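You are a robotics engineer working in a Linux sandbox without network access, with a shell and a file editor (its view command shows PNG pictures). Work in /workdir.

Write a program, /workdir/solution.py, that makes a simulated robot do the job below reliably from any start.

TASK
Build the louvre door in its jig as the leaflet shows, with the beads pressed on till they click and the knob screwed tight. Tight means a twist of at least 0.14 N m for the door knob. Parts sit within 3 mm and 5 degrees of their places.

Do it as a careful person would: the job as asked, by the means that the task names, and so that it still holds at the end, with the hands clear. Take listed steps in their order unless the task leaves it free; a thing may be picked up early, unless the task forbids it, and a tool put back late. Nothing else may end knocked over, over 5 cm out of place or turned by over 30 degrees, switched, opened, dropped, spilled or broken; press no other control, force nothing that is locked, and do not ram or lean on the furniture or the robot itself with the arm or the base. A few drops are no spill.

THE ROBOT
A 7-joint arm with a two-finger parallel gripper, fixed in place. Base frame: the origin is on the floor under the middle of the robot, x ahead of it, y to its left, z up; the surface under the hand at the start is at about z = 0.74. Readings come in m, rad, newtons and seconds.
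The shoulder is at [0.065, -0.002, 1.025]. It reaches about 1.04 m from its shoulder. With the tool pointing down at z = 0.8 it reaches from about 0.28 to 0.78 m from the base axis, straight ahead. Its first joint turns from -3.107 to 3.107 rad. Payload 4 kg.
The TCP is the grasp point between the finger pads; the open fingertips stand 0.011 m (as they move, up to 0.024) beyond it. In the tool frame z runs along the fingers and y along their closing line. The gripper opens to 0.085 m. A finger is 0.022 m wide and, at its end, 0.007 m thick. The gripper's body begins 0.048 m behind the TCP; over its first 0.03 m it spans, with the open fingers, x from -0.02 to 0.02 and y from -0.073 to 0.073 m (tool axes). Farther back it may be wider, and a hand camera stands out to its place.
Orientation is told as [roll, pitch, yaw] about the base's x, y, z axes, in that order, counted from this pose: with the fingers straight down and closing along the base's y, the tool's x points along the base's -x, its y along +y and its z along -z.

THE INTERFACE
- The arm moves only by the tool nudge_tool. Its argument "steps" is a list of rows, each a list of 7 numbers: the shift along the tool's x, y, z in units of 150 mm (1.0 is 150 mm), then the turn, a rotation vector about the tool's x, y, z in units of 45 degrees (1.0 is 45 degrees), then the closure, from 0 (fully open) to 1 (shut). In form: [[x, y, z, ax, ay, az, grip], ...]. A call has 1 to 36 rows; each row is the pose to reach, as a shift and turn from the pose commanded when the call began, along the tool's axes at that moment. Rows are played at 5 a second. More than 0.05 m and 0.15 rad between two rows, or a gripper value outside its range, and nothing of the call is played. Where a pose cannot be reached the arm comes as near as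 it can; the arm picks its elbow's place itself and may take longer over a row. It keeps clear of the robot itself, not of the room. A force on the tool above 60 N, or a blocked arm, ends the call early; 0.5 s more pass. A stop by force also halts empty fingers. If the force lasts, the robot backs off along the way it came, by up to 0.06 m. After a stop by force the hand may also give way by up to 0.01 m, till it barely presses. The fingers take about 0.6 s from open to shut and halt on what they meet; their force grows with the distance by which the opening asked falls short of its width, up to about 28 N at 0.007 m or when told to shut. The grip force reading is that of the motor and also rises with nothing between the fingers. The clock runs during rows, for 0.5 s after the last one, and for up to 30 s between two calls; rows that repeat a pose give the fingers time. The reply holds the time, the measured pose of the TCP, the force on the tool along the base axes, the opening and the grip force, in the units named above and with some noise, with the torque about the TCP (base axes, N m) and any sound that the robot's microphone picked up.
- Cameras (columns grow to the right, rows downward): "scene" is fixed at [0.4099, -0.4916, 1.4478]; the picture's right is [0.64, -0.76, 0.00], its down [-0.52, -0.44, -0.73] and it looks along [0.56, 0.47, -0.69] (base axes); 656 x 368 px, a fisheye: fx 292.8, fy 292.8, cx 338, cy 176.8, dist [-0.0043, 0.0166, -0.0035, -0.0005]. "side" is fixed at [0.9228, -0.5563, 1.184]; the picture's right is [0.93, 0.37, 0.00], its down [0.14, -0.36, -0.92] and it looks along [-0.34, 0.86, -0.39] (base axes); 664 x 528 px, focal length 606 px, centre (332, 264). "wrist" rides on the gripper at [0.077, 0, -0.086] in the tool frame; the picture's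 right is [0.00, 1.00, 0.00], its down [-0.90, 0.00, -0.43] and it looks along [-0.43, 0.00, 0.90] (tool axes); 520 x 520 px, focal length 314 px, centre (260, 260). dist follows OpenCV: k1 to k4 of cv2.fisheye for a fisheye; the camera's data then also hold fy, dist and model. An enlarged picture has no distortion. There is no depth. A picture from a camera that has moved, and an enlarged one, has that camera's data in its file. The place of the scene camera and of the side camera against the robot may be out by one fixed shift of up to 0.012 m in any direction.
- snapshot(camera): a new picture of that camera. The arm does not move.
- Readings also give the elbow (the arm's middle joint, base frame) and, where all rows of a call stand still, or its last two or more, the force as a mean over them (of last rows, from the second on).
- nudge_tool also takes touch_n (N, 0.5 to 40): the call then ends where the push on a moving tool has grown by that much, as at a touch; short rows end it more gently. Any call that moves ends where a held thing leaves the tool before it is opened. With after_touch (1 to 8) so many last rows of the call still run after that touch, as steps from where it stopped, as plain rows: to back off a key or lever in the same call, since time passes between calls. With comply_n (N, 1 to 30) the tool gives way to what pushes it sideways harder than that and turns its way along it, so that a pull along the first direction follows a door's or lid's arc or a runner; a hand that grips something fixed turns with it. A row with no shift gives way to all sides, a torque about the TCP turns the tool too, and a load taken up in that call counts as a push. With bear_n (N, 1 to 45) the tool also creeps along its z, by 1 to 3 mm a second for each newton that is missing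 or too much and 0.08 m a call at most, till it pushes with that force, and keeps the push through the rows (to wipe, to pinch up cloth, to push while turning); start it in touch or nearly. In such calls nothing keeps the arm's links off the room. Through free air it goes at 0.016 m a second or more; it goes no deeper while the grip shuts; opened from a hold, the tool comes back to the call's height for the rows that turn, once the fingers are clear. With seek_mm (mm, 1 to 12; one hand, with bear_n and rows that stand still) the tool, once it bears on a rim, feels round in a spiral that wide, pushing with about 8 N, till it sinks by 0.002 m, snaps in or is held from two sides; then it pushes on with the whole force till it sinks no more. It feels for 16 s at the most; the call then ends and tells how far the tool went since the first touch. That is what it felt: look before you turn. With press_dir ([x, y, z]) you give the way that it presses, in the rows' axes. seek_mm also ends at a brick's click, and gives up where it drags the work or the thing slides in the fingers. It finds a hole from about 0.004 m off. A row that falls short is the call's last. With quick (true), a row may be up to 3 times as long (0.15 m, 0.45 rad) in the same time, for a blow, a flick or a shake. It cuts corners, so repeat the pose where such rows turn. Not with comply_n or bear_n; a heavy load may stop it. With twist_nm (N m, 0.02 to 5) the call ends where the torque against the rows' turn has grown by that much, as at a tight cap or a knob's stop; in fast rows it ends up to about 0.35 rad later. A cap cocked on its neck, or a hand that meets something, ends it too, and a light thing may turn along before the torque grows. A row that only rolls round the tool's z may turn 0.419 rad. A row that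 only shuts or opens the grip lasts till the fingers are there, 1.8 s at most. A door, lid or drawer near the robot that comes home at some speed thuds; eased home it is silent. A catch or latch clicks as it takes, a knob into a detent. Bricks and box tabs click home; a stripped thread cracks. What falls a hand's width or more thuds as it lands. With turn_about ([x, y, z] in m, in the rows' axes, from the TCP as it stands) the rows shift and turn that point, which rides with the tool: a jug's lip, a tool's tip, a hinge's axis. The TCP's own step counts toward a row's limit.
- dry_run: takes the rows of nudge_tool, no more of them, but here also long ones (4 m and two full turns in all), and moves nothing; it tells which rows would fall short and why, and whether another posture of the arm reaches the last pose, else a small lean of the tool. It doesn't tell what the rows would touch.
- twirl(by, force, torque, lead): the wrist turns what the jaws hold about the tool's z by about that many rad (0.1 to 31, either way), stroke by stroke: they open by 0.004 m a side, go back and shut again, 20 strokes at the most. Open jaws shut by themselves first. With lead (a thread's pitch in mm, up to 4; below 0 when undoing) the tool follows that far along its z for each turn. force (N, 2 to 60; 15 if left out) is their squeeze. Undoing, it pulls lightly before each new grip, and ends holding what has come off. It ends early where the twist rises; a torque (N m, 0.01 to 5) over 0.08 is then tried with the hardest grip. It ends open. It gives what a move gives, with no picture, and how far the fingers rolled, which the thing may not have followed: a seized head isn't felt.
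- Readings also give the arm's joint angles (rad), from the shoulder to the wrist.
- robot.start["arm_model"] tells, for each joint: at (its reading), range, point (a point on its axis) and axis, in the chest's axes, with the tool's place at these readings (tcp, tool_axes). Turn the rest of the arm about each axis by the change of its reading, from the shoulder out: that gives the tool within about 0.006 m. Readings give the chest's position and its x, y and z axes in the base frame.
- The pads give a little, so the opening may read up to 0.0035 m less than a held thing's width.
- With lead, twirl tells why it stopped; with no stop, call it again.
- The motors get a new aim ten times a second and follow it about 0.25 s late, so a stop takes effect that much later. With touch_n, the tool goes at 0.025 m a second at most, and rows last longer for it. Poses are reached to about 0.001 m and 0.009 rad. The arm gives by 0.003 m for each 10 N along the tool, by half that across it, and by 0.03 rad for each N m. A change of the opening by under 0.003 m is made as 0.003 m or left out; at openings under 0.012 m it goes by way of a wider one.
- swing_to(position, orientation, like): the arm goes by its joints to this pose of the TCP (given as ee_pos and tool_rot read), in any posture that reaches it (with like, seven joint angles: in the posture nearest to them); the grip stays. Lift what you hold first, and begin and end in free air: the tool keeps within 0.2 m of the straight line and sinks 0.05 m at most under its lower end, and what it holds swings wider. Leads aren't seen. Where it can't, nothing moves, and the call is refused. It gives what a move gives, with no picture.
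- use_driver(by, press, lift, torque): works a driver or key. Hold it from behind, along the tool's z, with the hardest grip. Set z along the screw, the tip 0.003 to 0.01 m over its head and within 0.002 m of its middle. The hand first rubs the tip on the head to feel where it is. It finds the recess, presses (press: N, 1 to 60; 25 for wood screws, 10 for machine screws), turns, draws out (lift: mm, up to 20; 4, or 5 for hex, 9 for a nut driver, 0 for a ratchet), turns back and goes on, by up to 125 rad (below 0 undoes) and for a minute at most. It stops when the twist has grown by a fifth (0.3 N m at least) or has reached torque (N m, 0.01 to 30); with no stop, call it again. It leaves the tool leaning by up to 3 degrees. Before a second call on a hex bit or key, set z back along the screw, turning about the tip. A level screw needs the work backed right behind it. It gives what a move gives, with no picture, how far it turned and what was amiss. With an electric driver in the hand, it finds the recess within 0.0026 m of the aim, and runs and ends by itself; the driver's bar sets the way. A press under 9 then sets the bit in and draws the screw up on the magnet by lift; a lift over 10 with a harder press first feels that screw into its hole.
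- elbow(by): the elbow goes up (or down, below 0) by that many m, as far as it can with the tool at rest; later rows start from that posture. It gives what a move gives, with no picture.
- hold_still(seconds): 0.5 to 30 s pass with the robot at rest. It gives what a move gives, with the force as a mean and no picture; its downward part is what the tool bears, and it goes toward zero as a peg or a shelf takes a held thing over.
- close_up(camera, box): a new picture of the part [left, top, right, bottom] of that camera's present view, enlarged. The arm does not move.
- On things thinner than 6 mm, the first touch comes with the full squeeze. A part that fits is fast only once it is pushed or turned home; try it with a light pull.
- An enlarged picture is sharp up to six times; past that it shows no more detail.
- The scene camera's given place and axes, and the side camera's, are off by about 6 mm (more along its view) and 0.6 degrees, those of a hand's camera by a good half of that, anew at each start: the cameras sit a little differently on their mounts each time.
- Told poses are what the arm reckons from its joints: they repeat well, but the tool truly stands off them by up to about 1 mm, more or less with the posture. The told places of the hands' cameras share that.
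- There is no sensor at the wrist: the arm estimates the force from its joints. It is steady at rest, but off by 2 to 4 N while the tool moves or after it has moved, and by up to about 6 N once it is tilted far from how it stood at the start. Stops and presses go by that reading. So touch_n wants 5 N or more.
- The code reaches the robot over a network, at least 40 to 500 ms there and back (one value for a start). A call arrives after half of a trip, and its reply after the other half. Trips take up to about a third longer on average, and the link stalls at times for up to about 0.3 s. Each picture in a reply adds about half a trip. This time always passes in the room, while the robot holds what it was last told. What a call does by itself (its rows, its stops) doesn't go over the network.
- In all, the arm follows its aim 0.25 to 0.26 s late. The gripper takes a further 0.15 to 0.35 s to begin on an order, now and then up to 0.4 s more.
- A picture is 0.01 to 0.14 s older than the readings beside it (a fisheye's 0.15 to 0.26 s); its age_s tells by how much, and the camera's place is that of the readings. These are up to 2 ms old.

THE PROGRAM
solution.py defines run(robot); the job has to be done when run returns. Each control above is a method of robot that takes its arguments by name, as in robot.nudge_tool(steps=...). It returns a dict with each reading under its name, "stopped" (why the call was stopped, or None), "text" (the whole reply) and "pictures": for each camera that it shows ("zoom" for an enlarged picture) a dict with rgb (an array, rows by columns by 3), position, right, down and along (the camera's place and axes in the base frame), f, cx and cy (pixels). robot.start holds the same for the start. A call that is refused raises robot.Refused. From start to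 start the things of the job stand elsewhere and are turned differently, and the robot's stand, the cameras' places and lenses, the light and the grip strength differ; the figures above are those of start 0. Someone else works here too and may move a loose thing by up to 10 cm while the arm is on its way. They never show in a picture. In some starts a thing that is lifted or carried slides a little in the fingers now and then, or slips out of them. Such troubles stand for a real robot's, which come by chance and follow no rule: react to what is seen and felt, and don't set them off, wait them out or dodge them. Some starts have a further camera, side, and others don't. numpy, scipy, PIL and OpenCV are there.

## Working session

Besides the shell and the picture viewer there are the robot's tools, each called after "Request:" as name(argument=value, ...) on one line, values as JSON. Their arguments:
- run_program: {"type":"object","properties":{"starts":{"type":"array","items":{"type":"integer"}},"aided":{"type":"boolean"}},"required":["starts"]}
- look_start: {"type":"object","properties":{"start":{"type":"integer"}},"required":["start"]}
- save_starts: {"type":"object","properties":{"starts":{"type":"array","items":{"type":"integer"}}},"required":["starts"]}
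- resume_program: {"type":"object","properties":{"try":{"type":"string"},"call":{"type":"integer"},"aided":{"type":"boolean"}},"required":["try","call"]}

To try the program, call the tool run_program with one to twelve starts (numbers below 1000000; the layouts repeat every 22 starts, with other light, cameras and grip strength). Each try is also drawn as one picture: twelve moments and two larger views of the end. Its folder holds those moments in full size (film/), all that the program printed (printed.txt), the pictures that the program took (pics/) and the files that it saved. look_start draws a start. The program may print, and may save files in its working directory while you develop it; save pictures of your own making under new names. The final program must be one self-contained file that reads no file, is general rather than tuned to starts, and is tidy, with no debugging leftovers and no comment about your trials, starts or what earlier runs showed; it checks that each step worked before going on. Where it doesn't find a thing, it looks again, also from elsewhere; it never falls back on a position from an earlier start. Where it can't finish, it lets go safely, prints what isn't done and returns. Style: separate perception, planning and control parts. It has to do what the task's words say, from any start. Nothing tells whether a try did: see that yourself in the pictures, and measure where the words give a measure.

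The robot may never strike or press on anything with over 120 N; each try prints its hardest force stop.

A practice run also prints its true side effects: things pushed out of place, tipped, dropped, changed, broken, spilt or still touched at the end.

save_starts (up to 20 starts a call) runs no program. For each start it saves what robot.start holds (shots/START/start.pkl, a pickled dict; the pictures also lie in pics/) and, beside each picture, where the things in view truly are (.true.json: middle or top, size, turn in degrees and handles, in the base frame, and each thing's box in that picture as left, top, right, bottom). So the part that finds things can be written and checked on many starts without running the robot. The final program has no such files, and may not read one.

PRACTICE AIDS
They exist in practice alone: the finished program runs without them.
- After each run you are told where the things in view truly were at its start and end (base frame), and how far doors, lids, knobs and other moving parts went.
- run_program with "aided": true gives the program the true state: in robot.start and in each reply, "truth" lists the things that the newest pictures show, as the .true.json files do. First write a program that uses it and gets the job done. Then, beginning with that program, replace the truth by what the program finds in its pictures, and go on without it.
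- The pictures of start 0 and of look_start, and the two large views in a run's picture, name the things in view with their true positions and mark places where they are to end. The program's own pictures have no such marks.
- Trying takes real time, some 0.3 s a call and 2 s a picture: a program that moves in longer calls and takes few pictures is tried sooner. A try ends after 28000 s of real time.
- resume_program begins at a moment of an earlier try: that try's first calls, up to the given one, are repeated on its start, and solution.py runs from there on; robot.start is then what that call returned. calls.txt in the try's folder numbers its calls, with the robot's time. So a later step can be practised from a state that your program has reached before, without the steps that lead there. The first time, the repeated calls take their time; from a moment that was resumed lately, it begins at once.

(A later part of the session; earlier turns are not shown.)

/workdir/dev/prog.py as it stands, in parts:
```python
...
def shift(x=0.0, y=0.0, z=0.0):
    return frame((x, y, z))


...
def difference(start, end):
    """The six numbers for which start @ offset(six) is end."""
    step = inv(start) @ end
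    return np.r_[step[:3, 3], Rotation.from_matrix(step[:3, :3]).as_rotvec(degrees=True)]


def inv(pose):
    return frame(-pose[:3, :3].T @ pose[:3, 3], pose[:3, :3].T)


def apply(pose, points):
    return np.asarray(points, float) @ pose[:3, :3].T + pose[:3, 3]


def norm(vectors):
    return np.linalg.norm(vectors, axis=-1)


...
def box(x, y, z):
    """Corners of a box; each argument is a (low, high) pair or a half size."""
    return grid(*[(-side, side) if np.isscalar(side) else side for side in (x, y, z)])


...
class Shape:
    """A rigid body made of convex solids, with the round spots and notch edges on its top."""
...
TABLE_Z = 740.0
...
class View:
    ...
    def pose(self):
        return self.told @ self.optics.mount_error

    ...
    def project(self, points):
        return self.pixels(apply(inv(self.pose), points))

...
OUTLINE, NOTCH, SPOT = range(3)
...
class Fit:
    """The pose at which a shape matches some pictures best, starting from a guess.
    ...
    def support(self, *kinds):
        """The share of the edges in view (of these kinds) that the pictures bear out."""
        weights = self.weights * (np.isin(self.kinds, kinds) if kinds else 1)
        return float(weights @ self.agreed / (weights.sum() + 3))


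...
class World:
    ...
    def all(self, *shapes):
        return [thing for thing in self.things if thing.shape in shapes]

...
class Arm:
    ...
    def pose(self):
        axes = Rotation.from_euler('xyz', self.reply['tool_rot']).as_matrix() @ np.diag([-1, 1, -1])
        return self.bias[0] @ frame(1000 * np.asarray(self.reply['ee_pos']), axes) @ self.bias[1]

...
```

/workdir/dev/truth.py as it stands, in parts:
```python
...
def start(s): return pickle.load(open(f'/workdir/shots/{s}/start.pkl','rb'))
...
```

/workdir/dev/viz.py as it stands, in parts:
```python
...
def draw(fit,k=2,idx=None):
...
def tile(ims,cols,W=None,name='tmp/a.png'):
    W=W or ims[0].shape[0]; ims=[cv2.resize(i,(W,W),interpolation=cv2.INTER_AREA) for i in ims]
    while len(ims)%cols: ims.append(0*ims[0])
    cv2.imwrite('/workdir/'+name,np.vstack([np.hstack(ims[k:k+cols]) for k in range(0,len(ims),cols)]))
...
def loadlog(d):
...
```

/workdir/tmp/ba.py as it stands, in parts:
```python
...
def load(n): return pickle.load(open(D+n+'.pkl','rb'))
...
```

```bash
cd /workdir && python3 -c "
import pickle,numpy as np
s=pickle.load(open('shots/7/start.pkl','rb')); m=s['arm_model']
print(m if not isinstance(m,dict) else {k:(v if k!='joints' else [(j['range'],np.round(j['point'],3).tolist()) for j in v]) for k,v in m.items()})
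"; grep -B1 "fit.* slat v" runs/018_start7/trace.txt | grep view | tail -9;  grep -B1 "fit.* slat v" runs/018_start0/trace.txt | grep view | tail -5
```

```text
{'at': [0.85626, 0.31521, -0.01292, 1.51372, 0.00297, 1.31214, 2.27259], 'range': [[-3.05433, 3.05433], [-2.19911, 2.19911], [-3.05433, 3.05433], [0.03491, 2.53073], [-3.05433, 3.05433], [-2.04204, 2.04204], [-3.05433, 3.05433]], 'point': [[0.06, 0.0, -0.1284], [0.0641, -0.0035, 0.0], [0.1116, 0.0416, 0.2], [0.1495, 0.0949, 0.4001], [0.2746, 0.253, 0.3469], [0.3405, 0.3314, 0.3199], [0.3403, 0.3317, 0.1524]], 'axis': [[0.0, 0.0, 1.0], [-0.7554, 0.6552, 0.0], [-0.2031, -0.2341, -0.9508], [-0.7634, 0.6459, 0.004], [-0.6237, -0.7388, 0.2552], [-0.7639, 0.6453, 0.0011], [0.0005, -0.0011, 1.0]], 'slides': [False, False, False, False, False, False, False], 'tcp': [0.3402, 0.3319, 0.0104], 'tool_axes': [[-1.0, -0.0004, 0.0005], [-0.0004, 1.0, 0.0011], [-0.0005, 0.0011, -1.0]]}
  view 59 q=[-0.2  1.3 -1.   0.9  0.2  1.6  0.4]
  view 60 q=[-0.2  1.3 -1.   0.8  0.3  1.6  0.4]
  view 61 q=[-0.4  1.1 -0.8  0.8  0.7  1.4  0.6]
  view 62 q=[-0.2  1.3 -1.   0.8  0.2  1.6  0.4]
  view 63 q=[-0.4  1.3 -1.   1.   0.2  1.4  0.4]
  view 64 q=[-0.4  1.2 -0.8  0.6  0.7  1.5  0.7]
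  view 65 q=[-0.2  1.4 -0.9  0.7  0.2  1.7  0.5]
  view 66 q=[-0.2  1.4 -0.9  0.6  0.3  1.8  0.5]
  view 67 q=[-0.3  1.2 -0.7  0.4  0.7  1.6  0.8]
  view 69 q=[ 0.1  1.3 -0.   0.5 -0.6  1.9  0.7]
  view 70 q=[-0.   1.1  0.3  0.6 -0.2  1.5  1. ]
  view 71 q=[ 0.1  1.3 -0.1  0.5 -0.5  1.8  0.7]
  view 72 q=[ 0.   1.2 -0.1  0.8 -0.6  1.7  0.8]
  view 73 q=[-0.1  1.3  0.2  0.3 -0.2  1.6  0.9]
```

```bash
cd /workdir && cat > tmp/blk.py <<'E'
import sys; sys.path.insert(0,'dev')
from viz import *
V,X=loadlog('018_start1'); J=X['J']
b=J@shift(-410,120,-12)
ids=[23, 26, 27, 34, 43]
for h,t in ((32,22),(33,22),(33,20),(32,20),(33,18),(32,18),(34,20),(32,24),(33,24),(32.5,22)):
    f=Fit([V[j] for j in ids],Shape('b',[box(h,h,(0,t))],spots=[((0,0,t),3,1)]),b,(4,4,.02,.01,.01,2),reach=3); print(h,t,difference(J,f.pose),round(f.support(),2),round(f.support(SPOT),2))
f=Fit([V[j] for j in ids],Shape('b',[box(32,32,(0,22))],spots=[((0,0,22),3,1)]),b,(4,4,.02,.01,.01,2),reach=3)
ims=[]
for e,im in zip(f.edges,draw(f,4)):
    c=(e.view.project(apply(b,[(0,0,20)]))[0]*4); ims.append(cv2.getRectSubPix(im,(700,700),(float(c[0]),float(c[1]))))
V,X=loadlog('018_start0'); J=X['J'];print([difference(J,p) for n,p in X['things'] if n=='peg block'])
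f=Fit([V[36]],f.shape,J@shift(-410,120,-12),(4,4,.02,.01,.01,2),reach=3);print(difference(J,f.pose)); c=V[36].project(apply(f.pose,[(0,0,20)]))[0]*4; ims.append(cv2.getRectSubPix(draw(f,4)[0],(700,700),(float(c[0]),float(c[1]))))
tile(ims,3,500)
E
python3 tmp/blk.py
```

```text
32 22 [-410.07  120.84  -12.02   -0.     -0.     -0.02] 0.6 0.2
33 22 [-409.18  122.    -12.      0.     -0.      0.  ] 0.53 0.19
33 20 [-409.2   121.92  -12.01    0.     -0.      0.09] 0.6 0.22
32 20 [-410.1   120.76  -12.03    0.     -0.      0.02] 0.74 0.42
33 18 [-409.8   120.72  -12.      0.      0.      2.61] 0.56 0.76
32 18 [-410.02  120.69  -12.02    0.     -0.      0.08] 0.93 0.71
34 20 [-410.74  120.6   -12.01   -0.      0.      5.8 ] 0.33 0.46
32 24 [-410.07  120.88  -12.01   -0.     -0.     -0.02] 0.58 0.12
33 24 [-409.12  119.79  -12.     -0.     -0.     -0.02] 0.44 0.12
32.5 22 [-409.69  121.48  -12.     -0.     -0.     -0.08] 0.4 0.18
[array([-414.31,  123.79,  -11.9 ,    0.  ,    0.01,   90.5 ])]
[-409.44  119.19  -12.     -0.     -0.     -0.35]
```

View /workdir/tmp/a.png

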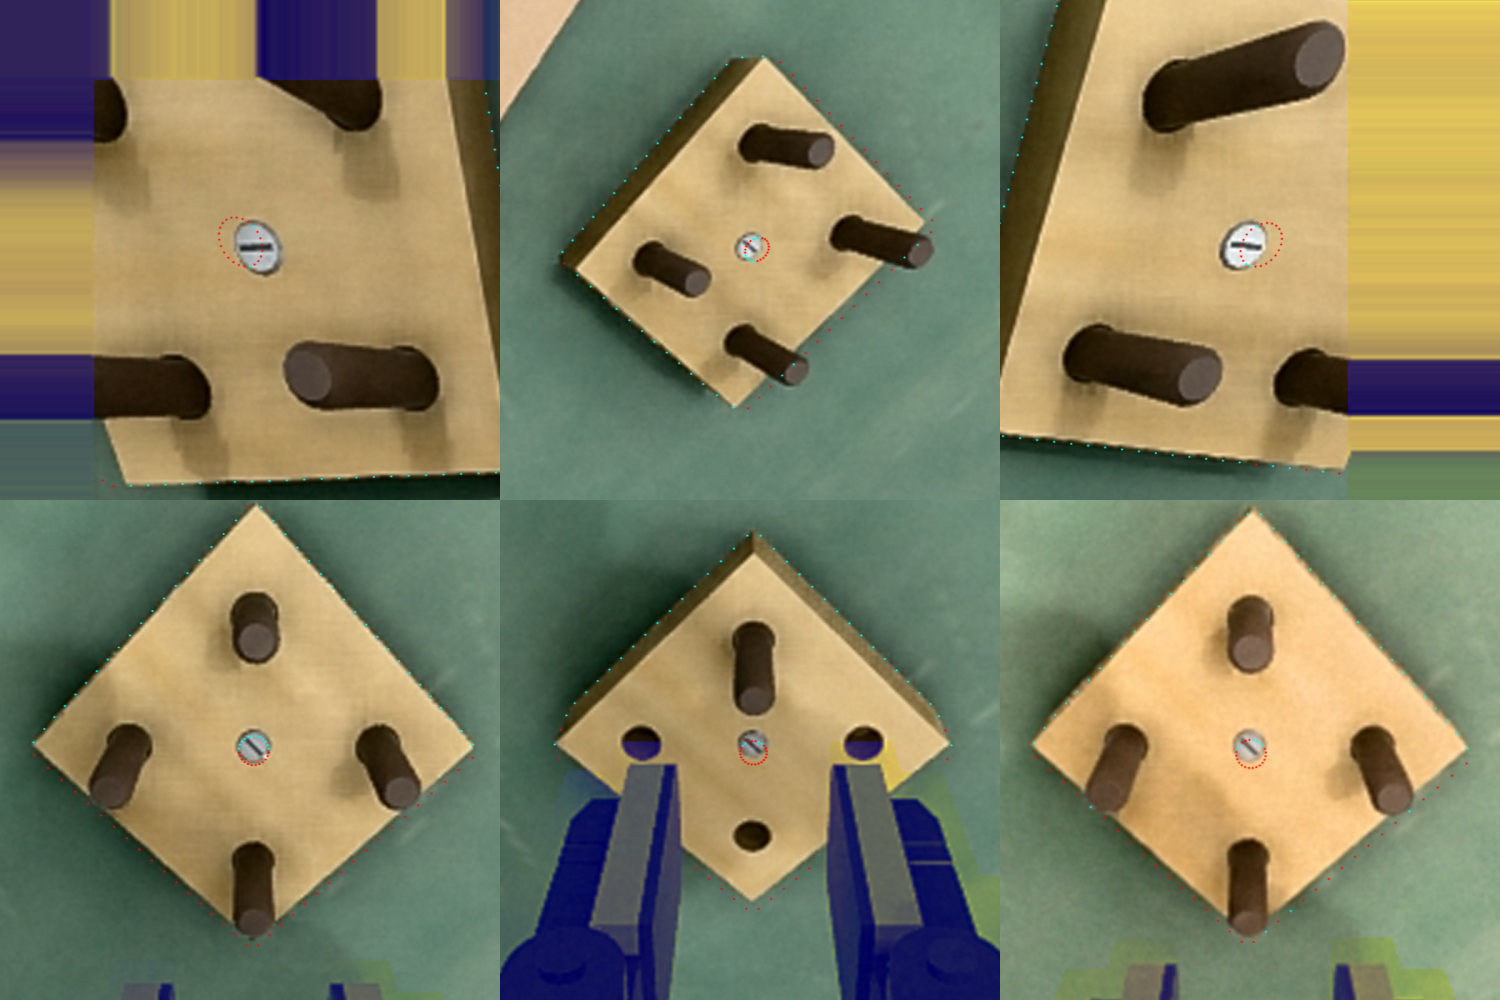

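```bash
cd /workdir && cat > tmp/rest.py <<'E'
import sys; sys.path.insert(0,'dev')
from viz import *
V,X=loadlog('018_start7'); J=X['J']; b=J@shift(345,47,-12)
ids=[j for j in range(len(V)) if V.raw[j]['f']<400 and norm(V[j].pose[:3,3]-b[:3,3])<400 and (lambda px:(px>60).all() and (px<460).all() and V[j].hidden[int(px[1]),int(px[0])]==0)(V[j].project(b[:3,3][None])[0])]; print(ids)
ids=ids[:3]+ids[-3:]
for L,W,t,c in ((63,43,4,12),(63,42,4,12),(62,43,4,12),(61,43,4,12),(61,42,4,12),(61,44,4,12),(62,44,4,12),(60,43,4,12)):
    S=Shape('r',[box(L,W,(0,t)),box((L-c,L),W,(0,12)),box((-L,c-L),W,(0,12))])
    f=Fit([V[j] for j in ids],S,b,(4,4,.02,.01,.01,2),reach=3); print(L,W,t,difference(J,f.pose),round(f.support(),2))
ims=[]
for e,im in zip(f.edges,draw(f,3)):
    c=(e.view.project(apply(b,[(0,0,10)]))[0]*3); ims.append(cv2.getRectSubPix(im,(800,800),(float(c[0]),float(c[1]))))
tile(ims[:3],3,500)
E
python3 tmp/rest.py
```

```text
[]Traceback (most recent call last):
  File "/workdir/tmp/rest.py", line 8, in <module>
    f=Fit([V[j] for j in ids],S,b,(4,4,.02,.01,.01,2),reach=3); print(L,W,t,difference(J,f.pose),round(f.support(),2))
  File "/workdir/dev/prog.py", line 574, in __init__
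    self.weights = np.concatenate([e.weights for e in self.edges])
                   ~~~~~~~~~~~~~~^^^^^^^^^^^^^^^^^^^^^^^^^^^^^^^^^
ValueError: need at least one array to concatenate
```

View /workdir/tmp/a.png

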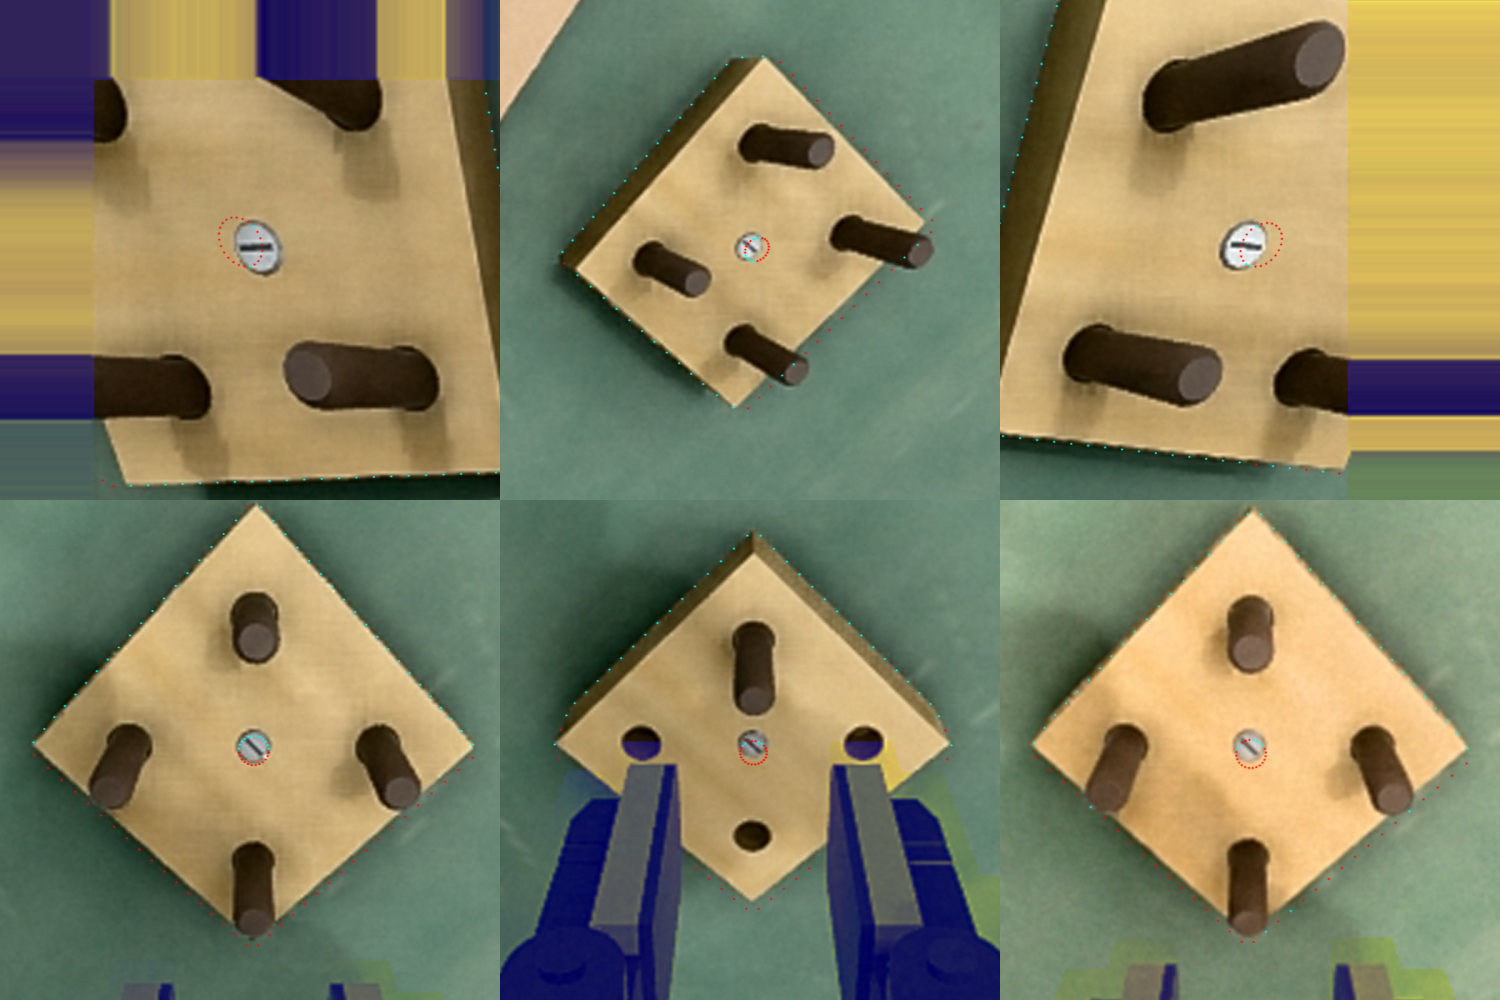

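```bash
cd /workdir && cat > tmp/rest.py <<'E'
import sys; sys.path.insert(0,'dev')
from viz import *
V,X=loadlog('018_start1'); J=X['J']
def bp(v,px,z):
    d=v.pose[:3,:3]@np.r_[(np.array(px)-v.centre)/v.focal,1]; o=v.pose[:3,3]; return apply(inv(J),o+d*(TABLE_Z+z-o[2])/d[2])
k=520/470; v=V[78]
for n,p,z in (('bar1 out',(147,610-470),12),('bar1 in',(161,610-470),12),('bar2 in',(307,610-470),12),('bar2 out',(322,610-470),12),('corner',(142,568-470),12),('corner',(329,568-470),12),('screw',(197,625-470),5),('screw',(273,625-470),5)):
    print(n,bp(v,np.array(p)*k,z))
V,X=loadlog('018_start7'); J=X['J']; b=J@shift(345,47,-12)
ids=[j for j in range(len(V)) if V.raw[j]['f']<400 and norm(V[j].pose[:3,3]-b[:3,3])<600 and (lambda px:(px>30).all() and (px<490).all() and V[j].hidden[int(px[1]),int(px[0])]==0)(V[j].project(b[:3,3][None])[0])]; print(ids)
for L,W,t,c in ((63,43,4,12),(62,43,4,12),(61,43,4,12),(61,42,4,12),(61,44,4,12),(60,43,4,12),(60,42,4,12),(61,43,6,12)):
    S=Shape('r',[box(L,W,(0,t)),box((L-c,L),W,(0,12)),box((-L,c-L),W,(0,12))])
    f=Fit([V[j] for j in ids],S,b,(4,4,.02,.01,.01,2),reach=3); print(L,W,t,difference(J,f.pose),round(f.support(),2))
E
python3 tmp/rest.py
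```

```text
bar1 out [280.2   58.96  -0.35]
bar1 in [290.62  58.96  -0.35]
bar2 in [399.25  58.88  -0.35]
bar2 out [410.41  58.87  -0.35]
corner [280.45  87.13  -0.36]
corner [411.61  87.03  -0.35]
screw [315.87  46.82  -7.35]
screw [375.51  46.78  -7.35]
[6, 7, 12]
63 43 4 [348.1   47.12 -12.    -0.     0.     0.02] 0.63
62 43 4 [344.79  47.09 -12.    -0.    -0.    -0.05] 0.53
61 43 4 [339.2   47.22 -12.    -0.     0.    -0.14] 0.71
61 42 4 [339.16  47.54 -12.     0.     0.    -0.07] 0.82
61 44 4 [339.26  45.59 -12.     0.     0.    -0.12] 0.6
60 43 4 [338.68  47.19 -12.01   0.     0.    -0.16] 0.76
60 42 4 [338.68  47.54 -12.     0.     0.    -0.1 ] 0.84
61 43 6 [339.14  47.2  -12.    -0.     0.    -0.07] 0.71
```

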